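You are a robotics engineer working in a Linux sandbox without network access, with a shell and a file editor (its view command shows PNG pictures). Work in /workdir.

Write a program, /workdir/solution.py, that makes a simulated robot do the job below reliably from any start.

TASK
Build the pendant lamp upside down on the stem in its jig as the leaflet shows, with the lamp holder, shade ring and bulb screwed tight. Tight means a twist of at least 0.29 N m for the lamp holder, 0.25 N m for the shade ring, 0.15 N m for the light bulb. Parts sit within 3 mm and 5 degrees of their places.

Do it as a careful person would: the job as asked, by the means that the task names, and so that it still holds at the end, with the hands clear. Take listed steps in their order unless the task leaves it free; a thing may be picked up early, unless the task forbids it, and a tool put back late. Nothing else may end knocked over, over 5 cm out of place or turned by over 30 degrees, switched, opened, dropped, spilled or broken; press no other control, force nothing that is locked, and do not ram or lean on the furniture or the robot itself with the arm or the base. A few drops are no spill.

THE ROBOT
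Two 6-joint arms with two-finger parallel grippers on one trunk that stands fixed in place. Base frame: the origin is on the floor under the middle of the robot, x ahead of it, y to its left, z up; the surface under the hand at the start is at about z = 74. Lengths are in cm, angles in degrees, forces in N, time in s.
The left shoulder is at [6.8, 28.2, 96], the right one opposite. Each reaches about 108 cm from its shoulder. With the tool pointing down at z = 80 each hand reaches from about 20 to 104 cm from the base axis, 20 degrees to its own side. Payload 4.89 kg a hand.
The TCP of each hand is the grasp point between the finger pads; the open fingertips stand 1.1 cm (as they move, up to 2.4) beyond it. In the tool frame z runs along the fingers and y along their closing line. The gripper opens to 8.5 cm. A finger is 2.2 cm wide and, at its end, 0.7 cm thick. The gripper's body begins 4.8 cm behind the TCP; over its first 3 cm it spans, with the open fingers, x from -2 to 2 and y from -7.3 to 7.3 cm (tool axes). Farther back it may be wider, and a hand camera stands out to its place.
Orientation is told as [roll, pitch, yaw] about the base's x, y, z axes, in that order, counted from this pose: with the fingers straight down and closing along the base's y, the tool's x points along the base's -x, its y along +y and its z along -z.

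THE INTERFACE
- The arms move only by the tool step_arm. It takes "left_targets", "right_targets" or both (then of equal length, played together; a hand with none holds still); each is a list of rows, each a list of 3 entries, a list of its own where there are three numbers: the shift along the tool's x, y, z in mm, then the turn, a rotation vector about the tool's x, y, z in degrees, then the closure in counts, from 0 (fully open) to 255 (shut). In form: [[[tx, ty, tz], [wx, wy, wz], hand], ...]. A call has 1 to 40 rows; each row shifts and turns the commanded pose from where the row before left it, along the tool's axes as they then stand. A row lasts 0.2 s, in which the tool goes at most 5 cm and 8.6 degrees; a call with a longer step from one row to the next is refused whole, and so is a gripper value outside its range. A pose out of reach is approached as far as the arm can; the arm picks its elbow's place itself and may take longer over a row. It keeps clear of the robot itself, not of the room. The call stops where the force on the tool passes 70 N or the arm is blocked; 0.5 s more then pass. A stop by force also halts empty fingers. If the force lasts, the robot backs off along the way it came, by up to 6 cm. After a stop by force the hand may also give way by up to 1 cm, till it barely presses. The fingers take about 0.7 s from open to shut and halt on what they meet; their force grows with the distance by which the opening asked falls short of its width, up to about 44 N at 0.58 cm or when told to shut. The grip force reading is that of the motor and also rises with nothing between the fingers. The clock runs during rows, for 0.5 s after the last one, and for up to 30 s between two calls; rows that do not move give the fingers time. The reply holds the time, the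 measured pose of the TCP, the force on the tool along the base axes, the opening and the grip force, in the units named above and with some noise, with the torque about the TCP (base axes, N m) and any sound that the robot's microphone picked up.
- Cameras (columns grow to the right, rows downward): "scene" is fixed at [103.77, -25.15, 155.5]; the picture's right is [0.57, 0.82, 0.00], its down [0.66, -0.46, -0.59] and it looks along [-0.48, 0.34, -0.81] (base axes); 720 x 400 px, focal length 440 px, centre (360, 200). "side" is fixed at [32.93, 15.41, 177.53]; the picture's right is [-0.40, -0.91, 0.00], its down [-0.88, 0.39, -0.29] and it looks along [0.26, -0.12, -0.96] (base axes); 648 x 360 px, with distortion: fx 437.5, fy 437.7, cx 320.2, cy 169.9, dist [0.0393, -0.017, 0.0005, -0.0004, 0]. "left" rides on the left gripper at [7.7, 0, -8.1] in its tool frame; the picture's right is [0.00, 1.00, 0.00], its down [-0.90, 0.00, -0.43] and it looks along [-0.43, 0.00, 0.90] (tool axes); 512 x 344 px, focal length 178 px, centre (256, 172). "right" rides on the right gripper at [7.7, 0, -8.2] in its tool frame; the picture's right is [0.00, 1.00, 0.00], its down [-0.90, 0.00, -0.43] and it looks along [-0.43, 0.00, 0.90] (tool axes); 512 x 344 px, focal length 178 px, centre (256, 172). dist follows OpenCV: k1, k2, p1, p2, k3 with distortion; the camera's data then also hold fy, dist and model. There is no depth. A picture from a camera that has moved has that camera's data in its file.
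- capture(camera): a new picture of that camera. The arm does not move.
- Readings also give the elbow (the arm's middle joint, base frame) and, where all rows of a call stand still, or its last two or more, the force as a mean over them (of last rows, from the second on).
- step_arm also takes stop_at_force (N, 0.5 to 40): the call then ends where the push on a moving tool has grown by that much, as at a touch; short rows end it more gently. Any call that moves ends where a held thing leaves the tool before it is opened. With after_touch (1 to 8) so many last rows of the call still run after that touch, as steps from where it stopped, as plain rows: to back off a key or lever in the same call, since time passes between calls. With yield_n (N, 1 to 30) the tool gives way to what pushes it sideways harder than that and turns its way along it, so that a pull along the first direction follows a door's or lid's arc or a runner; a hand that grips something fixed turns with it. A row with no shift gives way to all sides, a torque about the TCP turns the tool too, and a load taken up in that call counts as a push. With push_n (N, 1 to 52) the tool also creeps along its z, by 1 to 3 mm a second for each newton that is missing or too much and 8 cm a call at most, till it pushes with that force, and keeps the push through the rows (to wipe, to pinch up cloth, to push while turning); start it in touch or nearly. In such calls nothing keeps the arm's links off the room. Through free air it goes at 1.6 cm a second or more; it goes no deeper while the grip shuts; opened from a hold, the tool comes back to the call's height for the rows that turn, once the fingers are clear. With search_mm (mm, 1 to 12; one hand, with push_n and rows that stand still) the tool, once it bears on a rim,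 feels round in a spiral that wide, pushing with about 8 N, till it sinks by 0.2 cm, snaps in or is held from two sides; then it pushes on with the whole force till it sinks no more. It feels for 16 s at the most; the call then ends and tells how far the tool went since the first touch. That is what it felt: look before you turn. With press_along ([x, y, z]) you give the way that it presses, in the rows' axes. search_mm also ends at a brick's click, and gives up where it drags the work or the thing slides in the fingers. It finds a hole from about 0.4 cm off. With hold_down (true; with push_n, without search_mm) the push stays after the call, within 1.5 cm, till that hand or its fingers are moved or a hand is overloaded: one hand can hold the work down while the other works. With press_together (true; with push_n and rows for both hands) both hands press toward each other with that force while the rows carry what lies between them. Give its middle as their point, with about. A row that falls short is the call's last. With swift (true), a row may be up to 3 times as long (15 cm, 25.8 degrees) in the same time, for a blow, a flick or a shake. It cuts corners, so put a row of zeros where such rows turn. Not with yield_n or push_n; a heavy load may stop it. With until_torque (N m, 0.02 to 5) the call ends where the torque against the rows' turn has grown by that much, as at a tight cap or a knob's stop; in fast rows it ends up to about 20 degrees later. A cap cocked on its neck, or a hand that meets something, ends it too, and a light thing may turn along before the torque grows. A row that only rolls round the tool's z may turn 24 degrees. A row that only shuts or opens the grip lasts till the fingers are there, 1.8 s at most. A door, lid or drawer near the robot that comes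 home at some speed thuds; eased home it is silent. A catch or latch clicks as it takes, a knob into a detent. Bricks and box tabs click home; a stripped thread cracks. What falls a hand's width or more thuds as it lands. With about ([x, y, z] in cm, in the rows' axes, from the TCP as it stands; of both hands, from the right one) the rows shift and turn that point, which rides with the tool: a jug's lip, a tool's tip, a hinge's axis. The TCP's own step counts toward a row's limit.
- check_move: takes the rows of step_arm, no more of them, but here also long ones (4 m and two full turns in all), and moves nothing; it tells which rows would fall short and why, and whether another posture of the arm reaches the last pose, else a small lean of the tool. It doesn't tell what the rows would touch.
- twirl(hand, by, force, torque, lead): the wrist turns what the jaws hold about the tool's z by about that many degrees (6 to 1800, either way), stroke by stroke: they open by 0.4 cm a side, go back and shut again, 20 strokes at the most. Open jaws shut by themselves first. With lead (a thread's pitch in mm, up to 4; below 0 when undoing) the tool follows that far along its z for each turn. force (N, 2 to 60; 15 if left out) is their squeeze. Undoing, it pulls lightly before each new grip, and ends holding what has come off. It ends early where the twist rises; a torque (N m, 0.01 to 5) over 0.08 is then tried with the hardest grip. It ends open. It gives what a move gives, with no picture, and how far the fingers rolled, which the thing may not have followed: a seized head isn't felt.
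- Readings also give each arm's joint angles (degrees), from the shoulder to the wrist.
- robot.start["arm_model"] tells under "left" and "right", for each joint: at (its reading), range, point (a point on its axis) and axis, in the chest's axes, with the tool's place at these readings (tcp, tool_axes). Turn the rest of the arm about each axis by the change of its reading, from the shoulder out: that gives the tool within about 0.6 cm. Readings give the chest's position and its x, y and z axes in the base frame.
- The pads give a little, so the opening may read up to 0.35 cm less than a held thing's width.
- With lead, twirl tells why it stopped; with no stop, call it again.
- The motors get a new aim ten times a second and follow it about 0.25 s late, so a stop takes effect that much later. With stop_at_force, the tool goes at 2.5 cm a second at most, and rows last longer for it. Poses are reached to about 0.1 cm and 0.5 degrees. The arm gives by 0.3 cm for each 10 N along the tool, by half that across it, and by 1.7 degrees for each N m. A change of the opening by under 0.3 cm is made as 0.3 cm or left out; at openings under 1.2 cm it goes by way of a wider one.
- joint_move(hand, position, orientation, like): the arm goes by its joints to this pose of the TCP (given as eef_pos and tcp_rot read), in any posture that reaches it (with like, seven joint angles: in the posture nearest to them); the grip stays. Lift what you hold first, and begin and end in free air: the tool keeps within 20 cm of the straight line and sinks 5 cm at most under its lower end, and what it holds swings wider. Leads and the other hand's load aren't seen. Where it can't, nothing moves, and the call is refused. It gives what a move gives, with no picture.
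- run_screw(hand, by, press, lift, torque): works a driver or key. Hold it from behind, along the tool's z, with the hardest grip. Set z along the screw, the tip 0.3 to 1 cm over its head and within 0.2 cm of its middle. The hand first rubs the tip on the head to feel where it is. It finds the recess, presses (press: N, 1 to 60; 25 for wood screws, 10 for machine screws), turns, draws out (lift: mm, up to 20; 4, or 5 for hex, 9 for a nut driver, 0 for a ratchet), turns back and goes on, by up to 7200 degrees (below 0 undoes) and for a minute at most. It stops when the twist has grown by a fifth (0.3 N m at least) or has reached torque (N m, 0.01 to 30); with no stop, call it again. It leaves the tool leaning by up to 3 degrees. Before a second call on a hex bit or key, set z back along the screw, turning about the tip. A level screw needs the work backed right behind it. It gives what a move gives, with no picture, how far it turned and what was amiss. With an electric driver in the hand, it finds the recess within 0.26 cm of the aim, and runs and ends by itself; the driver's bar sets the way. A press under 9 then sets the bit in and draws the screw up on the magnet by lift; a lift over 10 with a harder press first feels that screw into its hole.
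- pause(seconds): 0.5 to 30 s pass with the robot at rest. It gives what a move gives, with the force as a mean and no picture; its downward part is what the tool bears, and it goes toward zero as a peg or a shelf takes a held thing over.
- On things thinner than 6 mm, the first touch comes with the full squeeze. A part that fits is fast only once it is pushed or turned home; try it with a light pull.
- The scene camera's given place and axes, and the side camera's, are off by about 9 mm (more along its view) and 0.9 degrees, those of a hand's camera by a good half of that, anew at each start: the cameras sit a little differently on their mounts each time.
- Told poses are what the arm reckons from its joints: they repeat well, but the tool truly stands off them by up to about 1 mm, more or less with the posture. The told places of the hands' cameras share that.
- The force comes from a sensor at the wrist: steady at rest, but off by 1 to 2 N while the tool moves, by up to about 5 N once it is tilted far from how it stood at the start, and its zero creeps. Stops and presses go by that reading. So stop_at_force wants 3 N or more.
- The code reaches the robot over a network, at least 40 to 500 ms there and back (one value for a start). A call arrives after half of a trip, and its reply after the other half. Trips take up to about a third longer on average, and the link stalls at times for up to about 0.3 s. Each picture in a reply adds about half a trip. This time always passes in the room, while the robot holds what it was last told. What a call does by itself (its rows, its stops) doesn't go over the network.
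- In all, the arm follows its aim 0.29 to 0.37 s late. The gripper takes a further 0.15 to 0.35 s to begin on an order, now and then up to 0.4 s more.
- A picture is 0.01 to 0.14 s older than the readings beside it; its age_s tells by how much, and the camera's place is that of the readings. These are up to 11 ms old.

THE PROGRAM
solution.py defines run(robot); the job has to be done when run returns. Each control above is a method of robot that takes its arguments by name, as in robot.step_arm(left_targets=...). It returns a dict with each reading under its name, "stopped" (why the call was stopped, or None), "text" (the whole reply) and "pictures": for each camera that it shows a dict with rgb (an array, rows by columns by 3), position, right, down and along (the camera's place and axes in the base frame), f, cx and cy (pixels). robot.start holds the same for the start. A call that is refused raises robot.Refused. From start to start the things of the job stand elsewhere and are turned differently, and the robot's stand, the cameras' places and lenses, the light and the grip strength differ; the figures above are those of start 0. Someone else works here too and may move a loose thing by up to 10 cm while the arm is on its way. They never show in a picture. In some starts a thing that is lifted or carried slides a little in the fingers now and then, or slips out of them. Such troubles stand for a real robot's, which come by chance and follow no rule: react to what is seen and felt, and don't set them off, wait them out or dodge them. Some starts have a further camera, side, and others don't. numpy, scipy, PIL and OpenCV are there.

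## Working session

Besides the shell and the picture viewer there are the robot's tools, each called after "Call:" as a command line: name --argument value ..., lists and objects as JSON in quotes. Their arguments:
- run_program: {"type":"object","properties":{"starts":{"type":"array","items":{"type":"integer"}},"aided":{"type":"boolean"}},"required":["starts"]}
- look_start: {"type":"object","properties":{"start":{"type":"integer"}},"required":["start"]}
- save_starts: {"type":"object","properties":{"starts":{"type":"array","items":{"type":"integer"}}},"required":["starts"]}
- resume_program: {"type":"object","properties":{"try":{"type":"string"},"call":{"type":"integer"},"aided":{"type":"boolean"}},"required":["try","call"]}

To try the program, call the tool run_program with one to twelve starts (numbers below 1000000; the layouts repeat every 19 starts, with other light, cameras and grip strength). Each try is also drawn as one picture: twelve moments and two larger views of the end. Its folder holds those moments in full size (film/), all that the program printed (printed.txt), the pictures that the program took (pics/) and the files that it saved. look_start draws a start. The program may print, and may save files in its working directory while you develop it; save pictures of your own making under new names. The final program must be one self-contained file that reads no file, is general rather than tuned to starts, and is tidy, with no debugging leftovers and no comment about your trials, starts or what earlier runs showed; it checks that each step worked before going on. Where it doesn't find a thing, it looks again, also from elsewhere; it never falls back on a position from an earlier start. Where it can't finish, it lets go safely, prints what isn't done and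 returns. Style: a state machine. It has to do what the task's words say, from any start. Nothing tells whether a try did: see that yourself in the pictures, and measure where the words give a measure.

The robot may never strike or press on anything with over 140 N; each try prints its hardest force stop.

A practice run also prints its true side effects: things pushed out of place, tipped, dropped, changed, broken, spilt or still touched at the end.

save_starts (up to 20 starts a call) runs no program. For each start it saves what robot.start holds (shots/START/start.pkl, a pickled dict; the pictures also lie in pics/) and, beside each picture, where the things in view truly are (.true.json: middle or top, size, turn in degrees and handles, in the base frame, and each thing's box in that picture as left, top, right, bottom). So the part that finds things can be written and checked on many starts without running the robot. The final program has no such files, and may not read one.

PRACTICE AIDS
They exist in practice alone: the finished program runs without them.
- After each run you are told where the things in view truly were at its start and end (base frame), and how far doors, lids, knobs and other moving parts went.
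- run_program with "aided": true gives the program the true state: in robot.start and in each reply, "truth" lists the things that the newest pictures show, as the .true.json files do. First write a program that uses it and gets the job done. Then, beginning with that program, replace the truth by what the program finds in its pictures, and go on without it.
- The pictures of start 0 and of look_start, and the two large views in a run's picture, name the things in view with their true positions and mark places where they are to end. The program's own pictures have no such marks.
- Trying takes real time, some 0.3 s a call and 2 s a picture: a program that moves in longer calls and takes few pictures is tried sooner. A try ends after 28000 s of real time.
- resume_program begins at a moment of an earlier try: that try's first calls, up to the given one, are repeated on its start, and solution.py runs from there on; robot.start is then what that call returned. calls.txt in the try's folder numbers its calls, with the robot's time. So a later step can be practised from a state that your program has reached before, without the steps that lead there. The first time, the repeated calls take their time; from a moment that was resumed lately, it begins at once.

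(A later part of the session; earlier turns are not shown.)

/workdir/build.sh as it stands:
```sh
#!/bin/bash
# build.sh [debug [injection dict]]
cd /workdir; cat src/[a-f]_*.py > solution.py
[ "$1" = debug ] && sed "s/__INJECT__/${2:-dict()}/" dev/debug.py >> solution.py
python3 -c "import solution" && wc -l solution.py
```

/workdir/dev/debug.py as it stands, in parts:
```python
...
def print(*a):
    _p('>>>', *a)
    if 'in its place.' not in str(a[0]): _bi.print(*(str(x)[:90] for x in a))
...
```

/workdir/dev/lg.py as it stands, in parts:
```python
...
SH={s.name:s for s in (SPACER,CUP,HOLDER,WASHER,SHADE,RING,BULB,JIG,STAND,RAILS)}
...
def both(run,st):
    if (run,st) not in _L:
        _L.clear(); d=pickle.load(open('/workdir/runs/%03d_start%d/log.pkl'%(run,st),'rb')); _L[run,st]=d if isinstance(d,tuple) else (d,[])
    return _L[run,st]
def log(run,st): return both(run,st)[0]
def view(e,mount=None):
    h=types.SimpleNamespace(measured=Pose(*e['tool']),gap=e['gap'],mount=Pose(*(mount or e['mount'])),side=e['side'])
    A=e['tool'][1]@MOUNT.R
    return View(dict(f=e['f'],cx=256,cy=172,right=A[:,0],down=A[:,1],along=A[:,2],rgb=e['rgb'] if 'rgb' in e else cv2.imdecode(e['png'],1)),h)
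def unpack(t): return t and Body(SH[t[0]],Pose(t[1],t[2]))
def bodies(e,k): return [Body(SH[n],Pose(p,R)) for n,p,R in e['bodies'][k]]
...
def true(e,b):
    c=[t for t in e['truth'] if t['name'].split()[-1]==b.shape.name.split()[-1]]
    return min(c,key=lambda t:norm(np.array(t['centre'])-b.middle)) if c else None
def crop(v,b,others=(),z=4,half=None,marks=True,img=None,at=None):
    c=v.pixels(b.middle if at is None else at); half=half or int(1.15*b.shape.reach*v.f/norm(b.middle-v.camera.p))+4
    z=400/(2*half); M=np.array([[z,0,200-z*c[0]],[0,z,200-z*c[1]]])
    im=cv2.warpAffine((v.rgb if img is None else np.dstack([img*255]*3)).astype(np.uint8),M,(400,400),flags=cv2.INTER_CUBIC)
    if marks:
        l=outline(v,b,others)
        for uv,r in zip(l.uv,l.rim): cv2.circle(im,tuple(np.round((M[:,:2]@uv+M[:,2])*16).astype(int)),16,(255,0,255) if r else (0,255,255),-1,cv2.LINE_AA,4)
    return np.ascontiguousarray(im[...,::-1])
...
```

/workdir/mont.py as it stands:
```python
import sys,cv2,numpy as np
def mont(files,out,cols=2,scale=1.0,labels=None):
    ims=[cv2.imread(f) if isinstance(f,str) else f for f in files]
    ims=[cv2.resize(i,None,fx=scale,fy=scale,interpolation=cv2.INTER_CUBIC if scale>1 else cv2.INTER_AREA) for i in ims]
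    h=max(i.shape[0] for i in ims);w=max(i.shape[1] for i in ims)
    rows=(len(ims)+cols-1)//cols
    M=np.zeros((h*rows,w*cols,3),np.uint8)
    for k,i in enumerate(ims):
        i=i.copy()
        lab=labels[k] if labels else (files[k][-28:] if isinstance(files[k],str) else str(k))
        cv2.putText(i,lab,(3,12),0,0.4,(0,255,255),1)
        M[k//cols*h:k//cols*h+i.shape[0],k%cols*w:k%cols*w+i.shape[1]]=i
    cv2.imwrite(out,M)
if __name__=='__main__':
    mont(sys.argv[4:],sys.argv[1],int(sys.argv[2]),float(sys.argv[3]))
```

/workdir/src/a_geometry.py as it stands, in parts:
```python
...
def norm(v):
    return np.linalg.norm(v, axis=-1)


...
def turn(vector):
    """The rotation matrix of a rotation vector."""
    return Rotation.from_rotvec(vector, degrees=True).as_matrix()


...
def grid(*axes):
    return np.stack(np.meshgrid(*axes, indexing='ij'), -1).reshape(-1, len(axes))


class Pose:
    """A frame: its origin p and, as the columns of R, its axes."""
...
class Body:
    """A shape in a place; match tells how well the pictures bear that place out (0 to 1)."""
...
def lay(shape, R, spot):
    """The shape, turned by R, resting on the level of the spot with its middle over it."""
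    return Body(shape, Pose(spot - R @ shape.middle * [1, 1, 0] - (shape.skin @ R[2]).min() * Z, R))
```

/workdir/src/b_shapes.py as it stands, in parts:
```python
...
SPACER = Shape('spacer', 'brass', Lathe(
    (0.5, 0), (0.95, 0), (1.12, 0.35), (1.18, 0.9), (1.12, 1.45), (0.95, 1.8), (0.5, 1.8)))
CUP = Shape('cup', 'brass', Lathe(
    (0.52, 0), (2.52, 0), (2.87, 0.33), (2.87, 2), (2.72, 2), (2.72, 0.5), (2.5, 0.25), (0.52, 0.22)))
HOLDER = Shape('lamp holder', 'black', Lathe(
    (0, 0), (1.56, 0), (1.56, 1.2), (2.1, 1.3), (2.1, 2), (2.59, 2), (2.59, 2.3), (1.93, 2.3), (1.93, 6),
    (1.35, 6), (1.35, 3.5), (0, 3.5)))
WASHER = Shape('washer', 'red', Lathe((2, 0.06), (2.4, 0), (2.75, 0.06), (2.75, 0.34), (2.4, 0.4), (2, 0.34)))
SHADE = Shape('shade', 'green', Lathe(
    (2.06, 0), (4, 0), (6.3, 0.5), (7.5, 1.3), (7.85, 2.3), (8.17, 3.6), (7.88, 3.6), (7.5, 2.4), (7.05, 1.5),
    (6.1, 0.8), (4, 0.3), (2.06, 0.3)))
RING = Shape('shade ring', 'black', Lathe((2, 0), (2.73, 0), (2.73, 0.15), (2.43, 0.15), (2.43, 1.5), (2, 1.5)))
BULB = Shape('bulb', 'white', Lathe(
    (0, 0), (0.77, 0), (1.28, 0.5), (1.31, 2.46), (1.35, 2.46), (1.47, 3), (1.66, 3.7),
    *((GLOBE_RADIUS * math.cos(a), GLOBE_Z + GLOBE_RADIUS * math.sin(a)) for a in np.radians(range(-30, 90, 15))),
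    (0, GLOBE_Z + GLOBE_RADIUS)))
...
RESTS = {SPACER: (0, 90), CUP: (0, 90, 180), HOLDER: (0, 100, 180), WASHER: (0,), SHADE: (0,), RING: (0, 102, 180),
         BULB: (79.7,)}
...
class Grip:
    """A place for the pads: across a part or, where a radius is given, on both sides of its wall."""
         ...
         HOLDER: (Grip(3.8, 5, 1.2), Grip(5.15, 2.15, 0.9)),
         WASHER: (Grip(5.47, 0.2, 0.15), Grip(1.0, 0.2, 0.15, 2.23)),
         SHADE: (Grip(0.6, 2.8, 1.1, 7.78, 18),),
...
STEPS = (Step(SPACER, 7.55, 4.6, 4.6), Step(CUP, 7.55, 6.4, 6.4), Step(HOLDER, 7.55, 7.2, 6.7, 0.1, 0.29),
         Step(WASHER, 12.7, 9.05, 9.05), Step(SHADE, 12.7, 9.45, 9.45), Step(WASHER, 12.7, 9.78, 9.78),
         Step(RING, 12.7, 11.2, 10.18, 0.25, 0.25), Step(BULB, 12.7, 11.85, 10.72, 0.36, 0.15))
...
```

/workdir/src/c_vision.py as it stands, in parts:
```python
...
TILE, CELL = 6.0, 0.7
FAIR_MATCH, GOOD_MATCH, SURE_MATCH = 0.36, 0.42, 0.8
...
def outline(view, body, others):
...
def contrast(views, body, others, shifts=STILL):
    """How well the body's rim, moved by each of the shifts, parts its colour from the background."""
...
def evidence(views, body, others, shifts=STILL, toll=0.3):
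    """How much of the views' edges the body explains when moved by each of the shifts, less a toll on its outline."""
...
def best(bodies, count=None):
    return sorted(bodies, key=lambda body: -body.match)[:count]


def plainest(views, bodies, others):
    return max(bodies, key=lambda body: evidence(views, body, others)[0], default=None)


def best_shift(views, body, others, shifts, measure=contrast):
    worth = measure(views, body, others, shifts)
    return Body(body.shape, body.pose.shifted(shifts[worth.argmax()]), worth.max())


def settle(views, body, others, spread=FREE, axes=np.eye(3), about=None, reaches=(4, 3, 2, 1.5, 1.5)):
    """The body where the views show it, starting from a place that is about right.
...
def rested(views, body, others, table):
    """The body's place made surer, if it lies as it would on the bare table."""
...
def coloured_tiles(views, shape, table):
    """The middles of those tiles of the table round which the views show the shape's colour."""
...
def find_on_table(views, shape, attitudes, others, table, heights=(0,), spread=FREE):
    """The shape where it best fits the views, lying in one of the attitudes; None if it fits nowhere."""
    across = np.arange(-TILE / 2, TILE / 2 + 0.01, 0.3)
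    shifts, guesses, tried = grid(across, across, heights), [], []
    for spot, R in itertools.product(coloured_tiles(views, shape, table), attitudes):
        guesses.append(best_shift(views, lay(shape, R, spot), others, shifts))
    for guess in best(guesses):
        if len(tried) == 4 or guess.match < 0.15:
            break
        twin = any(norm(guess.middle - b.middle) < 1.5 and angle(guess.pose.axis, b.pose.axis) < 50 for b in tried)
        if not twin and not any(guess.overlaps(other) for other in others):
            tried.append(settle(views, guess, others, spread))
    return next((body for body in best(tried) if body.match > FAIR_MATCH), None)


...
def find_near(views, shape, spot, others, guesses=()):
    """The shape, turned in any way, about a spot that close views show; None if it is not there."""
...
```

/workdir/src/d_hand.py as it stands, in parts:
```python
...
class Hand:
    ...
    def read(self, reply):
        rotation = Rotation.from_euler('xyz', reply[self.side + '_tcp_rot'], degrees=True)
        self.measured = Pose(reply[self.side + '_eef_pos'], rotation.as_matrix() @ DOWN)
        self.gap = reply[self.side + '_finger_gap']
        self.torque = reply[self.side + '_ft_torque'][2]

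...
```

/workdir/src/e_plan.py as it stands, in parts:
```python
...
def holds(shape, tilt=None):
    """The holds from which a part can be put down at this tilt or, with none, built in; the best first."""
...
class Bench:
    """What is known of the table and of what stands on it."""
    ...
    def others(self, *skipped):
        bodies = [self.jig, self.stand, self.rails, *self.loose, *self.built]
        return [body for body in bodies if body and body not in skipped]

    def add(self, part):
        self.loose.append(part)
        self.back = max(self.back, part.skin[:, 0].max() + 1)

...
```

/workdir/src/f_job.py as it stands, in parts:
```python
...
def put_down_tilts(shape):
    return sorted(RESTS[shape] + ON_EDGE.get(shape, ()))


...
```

```bash
cd /workdir/dev; cat > t12.py <<'EOF'
from lg import *
L,F=both(24,15); ims=[]
_pl=plainest
def plainest(views,bodies,others):
    for b in bodies: print('   ',b.middle,'tilt %.0f m%.2f ev %.0f ev5 %.0f n %d'%(b.tilt,b.match,evidence(views,b,others)[0],evidence(views,b,others,toll=.5)[0],sum(len(outline(v,b,others).uv) for v in views)))
    global allb; allb=bodies
    return _pl(views,bodies,others)
for k in (4,5):
    f=F[k]; oth=[unpack(o) for o in f['others']]; views=[view(L[i]) for i in f['views']]
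    b=find_near(views,SH[f['shape']],f['spot'],oth); print(f['spot'],b.middle,b.match)
ims+=[crop(v,b,oth,half=40) for v in views]+[crop(v,best(allb)[0],oth,half=40) for v in views]
cv2.imwrite('/tmp/m.png',np.vstack([np.hstack(ims[i:i+3]) for i in (0,3)]))
EOF
OMP_NUM_THREADS=1 timeout 300 python3 t12.py
```

```text
[ 54.93 -13.36  74.92] [ 55.18 -15.44  74.94] 0.5618098124844267
[ 54.33 -16.06  75.65] [ 54.99 -15.54  75.16] 0.5553025146140389Traceback (most recent call last):
  File "/workdir/dev/t12.py", line 11, in <module>
    ims+=[crop(v,b,oth,half=40) for v in views]+[crop(v,best(allb)[0],oth,half=40) for v in views]
                                                             ^^^^
NameError: name 'allb' is not defined. Did you mean: 'all'?
```

View /tmp/m.png

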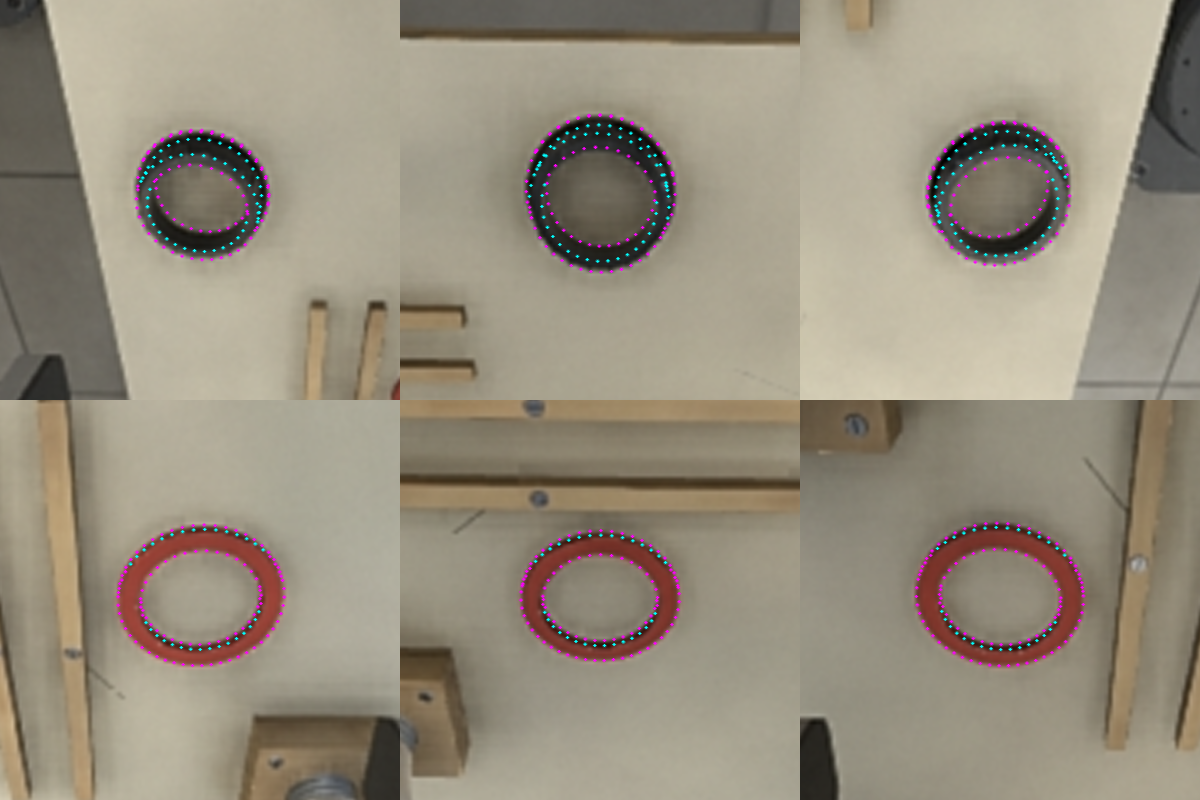

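```bash
cd /workdir/dev; sed -i 's/^for k in (4,5):/import lg; lg.plainest=plainest\nfor k in (4,5):/' t12.py; OMP_NUM_THREADS=1 timeout 300 python3 t12.py
```

```text
    [ 55.01 -15.45  74.64] tilt 179 m0.81 ev 232 ev5 153 n 393
    [ 55.03 -15.46  74.64] tilt 179 m0.81 ev 232 ev5 153 n 393
    [ 55.05 -15.37  75.05] tilt 7 m0.54 ev 240 ev5 141 n 495
    [ 54.75 -15.59  74.85] tilt 72 m0.46 ev 100 ev5 3 n 483
    [ 55.18 -15.44  74.94] tilt 6 m0.56 ev 241 ev5 142 n 492
    [ 55.01 -15.45  74.64] tilt 179 m0.81 ev 232 ev5 153 n 393
    [ 55.09 -15.4   75.27] tilt 18 m0.53 ev 215 ev5 116 n 493
    [ 55.17 -15.48  74.96] tilt 7 m0.56 ev 240 ev5 142 n 492
    [ 55.19 -15.44  74.89] tilt 6 m0.56 ev 240 ev5 142 n 490
    [ 55.21 -15.45  74.89] tilt 6 m0.56 ev 240 ev5 142 n 490
    [ 55.19 -15.43  74.89] tilt 6 m0.56 ev 240 ev5 142 n 490
[ 54.93 -13.36  74.92] [ 55.18 -15.44  74.94] 0.5618098124844267
    [ 55.02 -15.54  75.18] tilt 8 m0.56 ev 247 ev5 145 n 512
    [ 55.04 -15.57  75.15] tilt 8 m0.55 ev 245 ev5 143 n 510
    [ 54.98 -15.48  74.65] tilt 180 m0.82 ev 240 ev5 160 n 397
    [ 55.01 -15.54  75.18] tilt 8 m0.56 ev 248 ev5 146 n 508
    [ 54.98 -15.48  74.65] tilt 180 m0.82 ev 240 ev5 161 n 397
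    [ 54.99 -15.5   74.65] tilt 180 m0.82 ev 240 ev5 161 n 397
    [ 54.99 -15.52  75.19] tilt 8 m0.56 ev 246 ev5 145 n 508
    [ 54.99 -15.47  74.65] tilt 180 m0.82 ev 239 ev5 159 n 396
    [ 55.   -15.55  75.16] tilt 7 m0.56 ev 250 ev5 149 n 508
    [ 54.99 -15.54  75.16] tilt 7 m0.56 ev 251 ev5 149 n 508
    [ 54.98 -15.54  75.17] tilt 7 m0.56 ev 250 ev5 149 n 508
[ 54.33 -16.06  75.65] [ 54.99 -15.54  75.16] 0.5553025146140389
```

View /tmp/m.png

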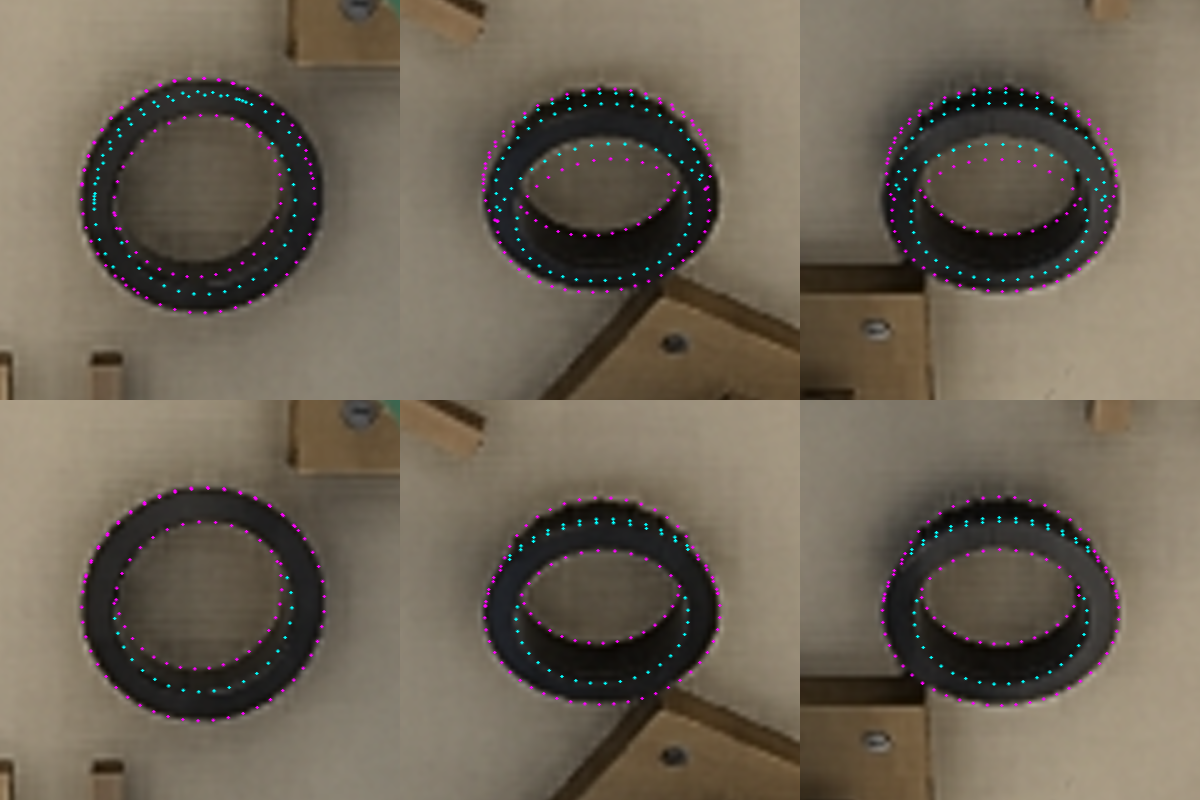

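```bash
cd /workdir && python3 - <<'EOF'
p='src/c_vision.py'; s=open(p).read()
s=s.replace("return max(bodies, key=lambda body: evidence(views, body, others)[0], default=None)","return max(bodies, key=lambda body: evidence(views, body, others)[0] * (body.match + 0.2), default=None)")
open(p,'w').write(s)
p='src/b_shapes.py'; s=open(p).read()
s=s.replace("WASHER: (Grip(5.47, 0.2, 0.15), Grip(1.0, 0.2, 0.15, 2.23)),","WASHER: (Grip(5.47, 0.2, 0.25), Grip(1.0, 0.2, 0.15, 2.23)),")
open(p,'w').write(s)
EOF
cd dev; cat > first.py <<'EOF'
"""The first detection, on the logged overview pictures."""
from lg import *
import re,time
seen=set(); jobs=[]
for d in sorted(glob.glob('/workdir/runs/0*_start*'))[::-1]:
    run,st=map(int,re.findall(r'(\d+)_start(\d+)',d)[0])
    if run>=19 and st not in seen: seen.add(st); jobs.append((run,st))
for run,st in jobs[int(sys.argv[1])::2]:
    if len(sys.argv)>2 and str(st) not in sys.argv[2:]: continue
    L=log(run,st); later=[e for e in L if e['state']!='calibrate']
    mounts={s:next((e['mount'] for e in later if e['side']==s),None) for s in ('left','right')}
    views=[view(e,mounts[e['side']]) for e in L[:4]]; B=Bench(); B.jig=bodies(later[0],'fixtures')[0]; B.table=later[0]['table']
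    truth=[t for e in L[:4] for t in e['truth']]; out=[]; t0=time.time()
    for shape in sorted([s.shape for s in STEPS], key=lambda shape: (shape is BULB, -shape.reach)):
        turns = [turn(Z * a) @ turn(Y * RESTS[shape][0]) for a in (range(0, 360, 24) if shape is BULB else [0])]
        body = find_on_table(views, shape, turns, B.others(), B.table, (0, 0.7) if shape is WASHER else (0,))
        if body:
            body=rested(views, body, B.others(), B.table); B.add(body); t=true(dict(truth=truth),body); err=norm(body.middle-t['centre']) if t else 99
            out.append('%s %.2f%s'%(shape.name.split()[-1],body.match,'' if err<.6 else ' ERR%.1f'%err))
        else: out.append(shape.name+' NONE')
    print(run,st,' | '.join(out),'%.0fs'%(time.time()-t0),flush=True)
EOF
export OMP_NUM_THREADS=1; (timeout 560 python3 first.py 0 > /tmp/b0.txt 2>&1 & timeout 560 python3 first.py 1 > /tmp/b1.txt 2>&1; wait); cat /tmp/b0.txt /tmp/b1.txt
```

```text
24 18 shade 0.72 | holder 0.64 | cup 0.75 | ring 0.61 | washer 0.87 | washer 0.80 | spacer 0.59 | bulb 0.66 11s
24 16 shade 0.73 | holder 0.69 | cup 0.77 | ring 0.72 | washer 0.90 | washer 0.80 | spacer 0.74 | bulb 0.68 11s
24 13 shade 0.68 | holder 0.69 | cup 0.70 | ring 0.74 | washer 0.83 | washer 0.80 | spacer 0.61 | bulb 0.71 11s
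23 9 shade 0.74 | holder 0.85 | cup 0.83 | ring 0.76 | washer 0.92 | washer 0.90 | spacer 0.72 | bulb 0.56 11s
23 5 shade 0.73 | holder 0.66 | cup 0.73 | ring 0.69 | washer 0.88 | washer 0.79 | spacer 0.66 | bulb 0.55 10s
23 2 shade 0.79 | holder 0.72 | cup 0.74 | ring 0.63 | washer 0.91 | washer 0.85 | spacer 0.60 | bulb 0.60 11s
22 8 shade 0.76 | holder 0.74 | cup 0.77 | ring 0.66 | washer 0.89 | washer 0.87 | spacer 0.72 | bulb 0.68 13s
21 3 shade 0.77 | holder 0.85 | cup 0.84 | ring 0.78 | washer 0.95 | washer 0.94 | spacer 0.82 | bulb 0.75 10s
20 6 shade 0.79 | holder 0.75 | cup 0.72 | ring 0.73 | washer 0.93 | washer 0.92 | spacer 0.73 | bulb 0.64 11s
20 11 shade 0.78 | holder 0.72 | cup 0.79 | ring 0.78 | washer 0.93 | washer 0.91 | spacer 0.80 | bulb 0.77 9s
24 17 shade 0.80 | holder 0.77 | cup 0.83 | ring 0.77 | washer 0.93 | washer 0.91 | spacer 0.80 | bulb 0.70 11s
24 15 shade 0.71 | holder 0.49 ERR66.9 | cup 0.60 | ring 0.73 | washer 0.81 | washer 0.74 | spacer 0.44 | bulb 0.53 10s
24 12 shade 0.78 | holder 0.78 | cup 0.83 | ring 0.68 | washer 0.94 | washer 0.92 | spacer 0.73 | bulb 0.77 11s
23 7 shade 0.73 | holder 0.68 | cup 0.68 | ring 0.65 | washer 0.86 | washer 0.85 | spacer 0.62 | bulb 0.68 10s
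23 4 shade 0.75 | holder 0.76 | cup 0.77 | ring 0.70 | washer 0.89 | washer 0.89 | spacer 0.68 | bulb 0.66 10s
23 10 shade 0.76 | holder 0.78 | cup 0.80 | ring 0.72 | washer 0.93 | washer 0.92 | spacer 0.70 | bulb 0.61 10s
22 39 shade 0.69 | holder 0.73 | cup 0.75 | ring 0.65 | washer 0.79 | washer 0.78 | spacer 0.70 | bulb 0.57 10s
21 14 shade 0.66 | holder 0.58 | cup 0.54 | ring 0.47 | washer 0.80 | washer 0.76 | spacer 0.60 | bulb 0.63 11s
20 42 shade 0.76 | holder 0.75 | cup 0.79 | ring 0.70 | washer 0.90 | washer 0.90 | spacer 0.68 | bulb 0.76 10s
20 1 shade 0.75 | holder 0.72 | cup 0.80 | ring 0.70 | washer 0.89 | washer 0.86 | spacer 0.72 | bulb 0.58 11s
```

```bash
cd /workdir/dev; cat > t12.py <<'EOF'
from lg import *
L=log(24,15); later=[e for e in L if e['state']!='calibrate']
mounts={s:next((e['mount'] for e in later if e['side']==s),None) for s in ('left','right')}
views=[view(e,mounts[e['side']]) for e in L[:4]]; B=Bench(); B.jig=bodies(later[0],'fixtures')[0]; B.table=later[0]['table']
b=Body(HOLDER,Pose((49.4,25,74))); oth=B.others()
print(contrast(views,b,oth),settle(views,b,oth).match,coloured_tiles(views,HOLDER,B.table).shape)
across = np.arange(-TILE / 2, TILE / 2 + 0.01, 0.3); shifts=grid(across,across,[0])
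G=[best_shift(views,lay(HOLDER,np.eye(3),s),oth,shifts) for s in coloured_tiles(views,HOLDER,B.table)]
for g in best(G,12): print(g.middle,'%.2f'%g.match)
ims=[np.hstack([v.rgb[...,::-1].astype(np.uint8),np.dstack([v.like['black']*255]*3).astype(np.uint8)]) for v in views]
cv2.imwrite('/tmp/m.png',np.vstack([i[:250] for i in ims]))
EOF
OMP_NUM_THREADS=1 timeout 300 python3 t12.py
```

```text
[0.43] 0.4900060969537618 (29, 3)
[49.4  24.9  76.98] 0.43
[ 49.7  -42.    76.98] 0.39
[ 49.7  -41.7   76.98] 0.37
[ 50.   -41.1   76.98] 0.30
[ 50.   -42.    76.98] 0.22
[49.1  24.   76.98] 0.15
[50.   24.9  76.98] 0.13
[ 85.1  -13.2   76.98] 0.09
[85.4  55.8  76.98] 0.09
[ 86.   -52.8   76.98] 0.08
[85.1  54.   76.98] 0.07
[ 86.   -11.4   76.98] 0.07
```

View /tmp/m.png

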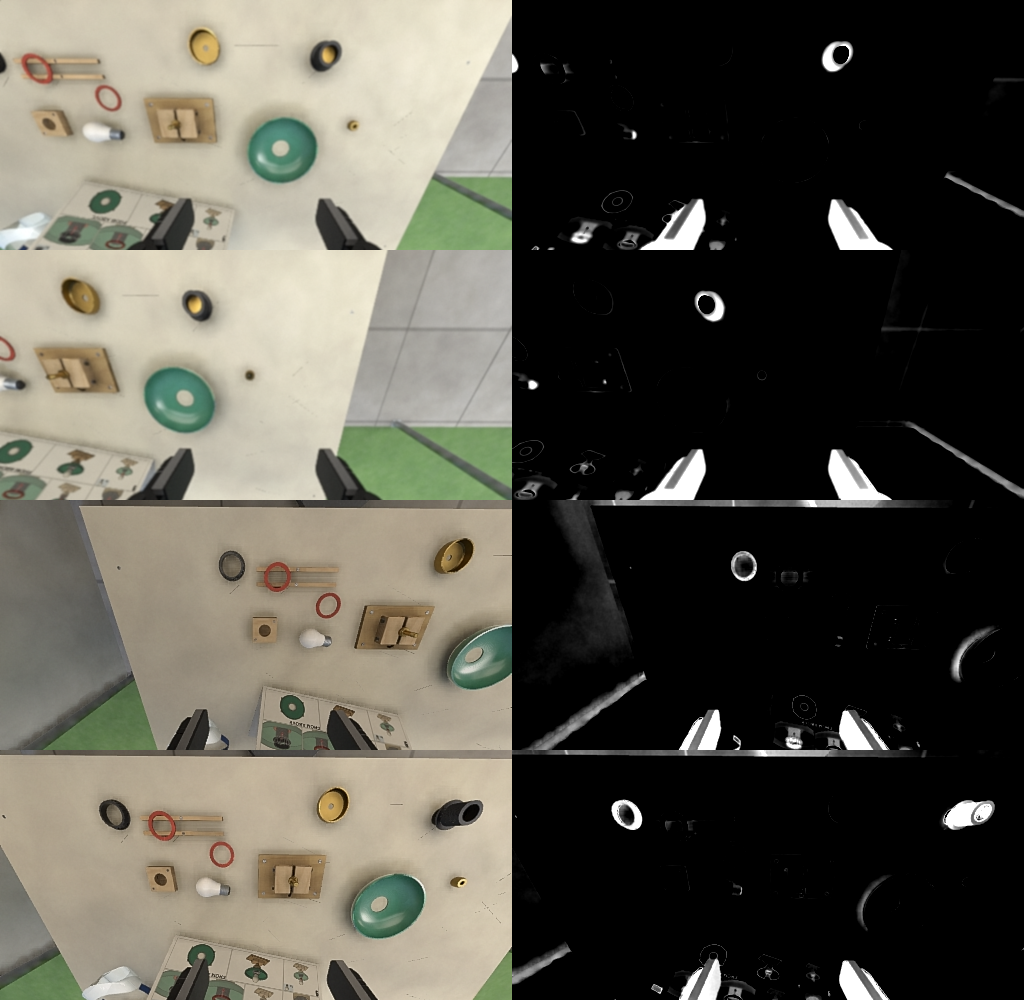

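```bash
cd /workdir && python3 - <<'EOF'
p='src/c_vision.py'; s=open(p).read()
s=s.replace("    return next((body for body in best(tried) if body.match > FAIR_MATCH), None)","    return plainest(views, [body for body in tried if body.match > FAIR_MATCH], others)")
open(p,'w').write(s)
EOF
cd dev; export OMP_NUM_THREADS=1; (timeout 560 python3 first.py 0 > /tmp/b0.txt 2>&1 & timeout 560 python3 first.py 1 > /tmp/b1.txt 2>&1; wait); cat /tmp/b0.txt /tmp/b1.txt
cat > t16.py <<'EOF'
from lg import *
for sh in (SPACER,CUP,HOLDER,WASHER,SHADE,RING,BULB):
    print(sh.name,[(t,len(holds(sh,t)),holds(sh,t) and round(holds(sh,t)[0].cost,1)) for t in (None,*sorted({0,*put_down_tilts(sh)}))])
EOF
python3 t16.py; grep -n -v "LOOK" ../runs/024_start17/log.txt | grep -B22 -A3 "STAND: the bulb has" | cut -c1-220
```

```text
24 18 shade 0.72 | holder 0.64 | cup 0.75 | ring 0.61 | washer 0.87 | washer 0.80 | spacer 0.59 | bulb 0.66 11s
24 16 shade 0.73 | holder 0.69 | cup 0.77 | ring 0.72 | washer 0.80 | washer 0.90 | spacer 0.74 | bulb 0.68 12s
24 13 shade 0.68 | holder 0.69 | cup 0.70 | ring 0.74 | washer 0.80 | washer 0.83 | spacer 0.61 | bulb 0.71 10s
23 9 shade 0.74 | holder 0.85 | cup 0.83 | ring 0.76 | washer 0.92 | washer 0.90 | spacer 0.72 | bulb 0.56 10s
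23 5 shade 0.73 | holder 0.66 | cup 0.73 | ring 0.69 | washer 0.79 | washer 0.88 | spacer 0.66 | bulb 0.55 12s
23 2 shade 0.79 | holder 0.72 | cup 0.74 | ring 0.63 | washer 0.85 | washer 0.91 | spacer 0.60 | bulb 0.60 13s
22 8 shade 0.76 | holder 0.74 | cup 0.77 | ring 0.66 | washer 0.87 | washer 0.89 | spacer 0.72 | bulb 0.68 11s
21 3 shade 0.77 | holder 0.85 | cup 0.84 | ring 0.78 | washer 0.95 | washer 0.94 | spacer 0.82 | bulb 0.75 7s
20 6 shade 0.79 | holder 0.75 | cup 0.72 | ring 0.73 | washer 0.93 | washer 0.92 | spacer 0.73 | bulb 0.64 10s
20 11 shade 0.78 | holder 0.72 | cup 0.79 | ring 0.78 | washer 0.93 | washer 0.91 | spacer 0.80 | bulb 0.77 10s
24 17 shade 0.80 | holder 0.77 | cup 0.83 | ring 0.77 | washer 0.93 | washer 0.91 | spacer 0.80 | bulb 0.70 11s
24 15 shade 0.71 | holder 0.50 | cup 0.60 | ring 0.72 | washer 0.74 | washer 0.81 | spacer 0.44 | bulb 0.53 11s
24 12 shade 0.78 | holder 0.78 | cup 0.83 | ring 0.68 | washer 0.94 | washer 0.92 | spacer 0.73 | bulb 0.77 9s
23 7 shade 0.73 | holder 0.68 | cup 0.68 | ring 0.65 | washer 0.86 | washer 0.85 | spacer 0.62 | bulb 0.68 9s
23 4 shade 0.75 | holder 0.76 | cup 0.77 | ring 0.70 | washer 0.89 | washer 0.89 | spacer 0.68 | bulb 0.66 11s
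23 10 shade 0.76 | holder 0.78 | cup 0.80 | ring 0.72 | washer 0.92 | washer 0.93 | spacer 0.70 | bulb 0.61 13s
22 39 shade 0.69 | holder 0.73 | cup 0.75 | ring 0.65 | washer 0.79 | washer 0.78 | spacer 0.70 | bulb 0.57 10s
21 14 shade 0.66 | holder 0.58 | cup 0.54 | ring 0.47 | washer 0.76 | washer 0.80 | spacer 0.60 | bulb 0.63 7s
20 42 shade 0.76 | holder 0.75 | cup 0.79 | ring 0.70 | washer 0.90 | washer 0.90 | spacer 0.68 | bulb 0.76 9s
20 1 shade 0.75 | holder 0.72 | cup 0.80 | ring 0.70 | washer 0.89 | washer 0.86 | spacer 0.72 | bulb 0.58 11s
spacer [(None, 6, 0.0), (0, 80, 0.0), (90, 192, 0.0)]
cup [(None, 6, 0.0), (0, 93, 0.0), (70, 242, 0.0), (90, 240, 0.0), (180, 67, 0.0)]
lamp holder [(None, 6, 0.0), (0, 250, 0.0), (100, 413, 0.0), (180, 125, 2.0)]
washer [(None, 4, 0.0), (0, 82, 0.0)]
shade [(None, 12, 3.2), (0, 238, 0.1)]
shade ring [(None, 6, 0.0), (0, 248, 0.0), (65, 733, 0.3), (102, 694, 1.2), (180, 155, 2.0)]
bulb [(None, 6, 0.0), (0, 337, 0.0), (79.7, 657, 0.0)]
773:   #615 1174s r n1  [62.4, -35.55, 80.89] [26.0, 0.6, 0.3] F[0.4, -2.1, 1.1] T[0.16, 0.03, 0.0] g5.63/0  
774:   #616 1176s r n7  [62.42, -39.48, 88.98] [26.0, 0.6, 0.3] F[0.8, -2.3, 0.4] T[0.22, 0.09, 0.03] g5.63/0  
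775:== inspect (call 616, 1176s, step 7)
776:   #617 1177s r n1  [62.43, -39.47, 88.97] [26.0, 0.6, 0.3] F[0.8, -2.3, 0.4] T[0.23, 0.08, 0.03] g8.51/0  
778:   BORNE True 1 bulb mid [ 62.4  -34.94  78.36] axis [0. 0. 1.] tilt 0.2 m0.68 moved [-0.04  0.    0.  ]  ERR [ 0.04 -0.04  0.06] truetilt 0
779:== choose (call 618, 1177s, step 7)
780:   ERRAND right bulb mid [ 62.44 -34.94  78.36] axis [0. 0. 1.] tilt 0.0 m1.00 STAND yaw 0 lean 25 slant 25 width 4.5 open 6.7 cost 2.25/2.50
781:== pick (call 619, 1177s, step 7)
782:   #620 1183s r n8  [62.38, -39.15, 89.12] [25.0, -0.2, -0.3] F[-0.4, -1.9, 1.5] T[0.11, -0.07, -0.04] g8.51/0  
783:   #621 1184s r n1  [62.38, -39.15, 89.12] [25.0, -0.2, -0.3] F[-0.3, -1.6, 1.5] T[0.08, -0.06, -0.03] g8.51/0  
785:   REALIGN bulb mid [ 62.4  -34.93  78.38] axis [0.01 0.   1.  ] tilt 0.9 m1.00  ERR [-0.   -0.03  0.08] truetilt 0 grasp 2.5
786:   #623 1186s r n1  [62.38, -39.15, 89.12] [25.0, -0.2, -0.3] F[-0.5, -2.2, 1.2] T[0.16, -0.09, -0.06] g6.72/0  
787:   #624 1188s r n4  [62.37, -36.56, 83.66] [24.7, 0.6, -0.2] F[0.4, -2.1, 0.5] T[0.21, 0.02, 0.0] g6.72/0  
789:   REALIGN bulb mid [ 62.42 -34.92  78.36] axis [0.01 0.01 1.  ] tilt 0.6 m1.00  ERR [ 0.02 -0.02  0.06] truetilt 0 grasp 2.5
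790:   #626 1190s r n1  [62.37, -36.57, 83.67] [24.7, 0.6, -0.2] F[0.7, -2.5, 0.7] T[0.23, 0.04, 0.02] g6.72/0  
791:   #627 1191s r n3  [62.42, -36.15, 82.73] [24.7, 0.6, -0.2] F[0.3, -2.7, 1.0] T[0.24, 0.01, 0.0] g6.72/0  
792:   #628 1193s r n7 {'stop_at_force': 6} [62.37, -35.32, 80.9] [24.7, 0.6, -0.2] F[0.3, -2.4, 1.5] T[0.18, 0.02, -0.01] g6.72/0  
793:   #629 1195s r n1  [62.37, -35.32, 80.91] [24.7, 0.6, -0.2] F[0.1, -2.0, 1.6] T[0.14, 0.0, -0.01] g4.42/18  
794:   #630 1197s r n5 {'stop_at_force': 12} [62.42, -35.24, 83.4] [24.7, 0.6, -0.2] F[1.4, -2.3, 0.5] T[0.22, 0.15, 0.04] g4.42/18  
796:   LOAD [ 0.2  -0.82  2.49] moved [ 0.28 -0.13  0.  ] 12.9  ERR [-0.2  -0.25  0.  ] truetilt 2
797:== stand (call 631, 1197s, step 7)
798:   #633 1200s r n5  [62.14, -35.65, 84.12] [34.4, -9.1, -2.9] F[0.2, -2.9, 1.2] T[0.18, 0.02, 0.03] g3.97/0 STOP stopped in row 5 (right hand): the held thing left the tool; the commanded pose is now the measured one
799:>>> STAND: the bulb has slipped out of the fingers
800:== recover (call 633, 1200s, step 7)
801:== survey (call 633, 1200s, step 7)
802:   #634 1204s r n15  [54.93, -36.0, 108.0] [0.1, 0.1, 25.0] F[-0.1, -0.4, -0.4] T[0.07, -0.01, -0.02] g3.97/0  
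```

```bash
cd /workdir && ./build.sh debug "dict({'bulb':1},before=(2,6),times=1)"
```

```text
1596 solution.py
```

Call:
run_program --starts '[0,12]' --aided true

```text
start 0: the program ran to its end; ended at 1056 s after 513 calls; force stops 0; side effects: none; picture: runs/025_start0/film.png
truly, at the start (base frame, cm): brass spacer middle [71.5, -2.9, 74.9], turned -50.0 degrees; brass cup middle [48.0, 8.7, 75.0], turned -126.0 degrees; fibre washer middle [44.9, -5.4, 74.2], turned -90.0 degrees; fibre washer middle [62.2, -17.1, 74.2], turned -97.0 degrees; glass shade middle [68.4, 25.4, 75.8], turned 113.0 degrees; lamp holder middle [48.7, 22.6, 77.0], turned -176.0 degrees; shade ring middle [72.9, -20.0, 74.7], turned 126.0 degrees; light bulb middle [52.3, -7.3, 75.9], turned 115.0 degrees; pendant leaflet middle [92.9, 7.9, 87.3], turned -86.0 degrees
truly, at the end (base frame, cm): brass spacer middle [62.0, 5.0, 79.5], turned -50.0 degrees; brass cup middle [62.0, 5.0, 81.4], turned -126.0 degrees; fibre washer middle [62.0, 5.1, 83.3], turned -98.0 degrees; fibre washer middle [62.0, 5.0, 84.0], turned -106.0 degrees; glass shade middle [62.0, 5.0, 85.3], turned 103.0 degrees; lamp holder middle [62.0, 5.0, 83.7], turned -44.0 degrees; shade ring middle [62.0, 5.0, 84.9], turned -126.0 degrees; light bulb middle [62.0, 5.0, 88.6], turned -174.0 degrees
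MOUNT: the bulb has slipped out of the fingers
PUT_DOWN: the bulb has slipped out of the fingers
The lamp is built.

start 12: the program ran to its end; ended at 1757 s after 2701 calls; force stops 0; side effects: none; picture: runs/025_start12/film.png
truly, at the start (base frame, cm): brass spacer middle [58.1, 19.6, 74.9], turned -133.0 degrees; brass cup middle [51.6, -6.3, 75.0], turned 44.0 degrees; fibre washer middle [51.5, -19.0, 75.0], turned -90.0 degrees; fibre washer middle [52.0, -27.1, 75.0], turned -88.0 degrees; glass shade middle [61.9, 40.1, 75.8], turned -104.0 degrees; lamp holder middle [50.4, 18.0, 77.0], turned 63.0 degrees; shade ring middle [43.8, -23.7, 74.7], turned 170.0 degrees; light bulb middle [63.2, -20.7, 75.9], turned 55.0 degrees; pendant leaflet middle [92.5, 11.3, 87.3], turned -82.0 degrees
truly, at the end (base frame, cm): brass spacer middle [62.0, 0.0, 79.5], turned -133.0 degrees; brass cup middle [62.0, 0.0, 81.4], turned 45.0 degrees; fibre washer middle [62.0, 0.0, 83.3], turned -99.0 degrees; fibre washer middle [62.0, 0.0, 84.0], turned -97.0 degrees; glass shade middle [61.9, -0.1, 85.3], turned -113.0 degrees; lamp holder middle [62.0, 0.0, 83.7], turned -175.0 degrees; shade ring middle [62.0, 0.0, 84.9], turned -85.0 degrees; light bulb middle [60.8, 3.4, 87.2], turned -114.0 degrees
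MOUNT: the bulb has slipped out of the fingers
PUT_DOWN: there is no place to put the bulb down
PUT_DOWN: there is no place to put the bulb down
PUT_DOWN: there is no place to put the bulb down
PUT_DOWN: there is no place to put the bulb down
PUT_DOWN: there is no place to put the bulb down
PUT_DOWN: there is no place to put the bulb down
PUT_DOWN: there is no place to put the bulb down
PUT_DOWN: there is no place to put the bulb down
PUT_DOWN: there is no place to put the bulb down
PUT_DOWN: there is no place to put the bulb down
PUT_DOWN: there is no place to put the bulb down
PUT_DOWN: there is no place to put the bulb down
Not built in: bulb
```

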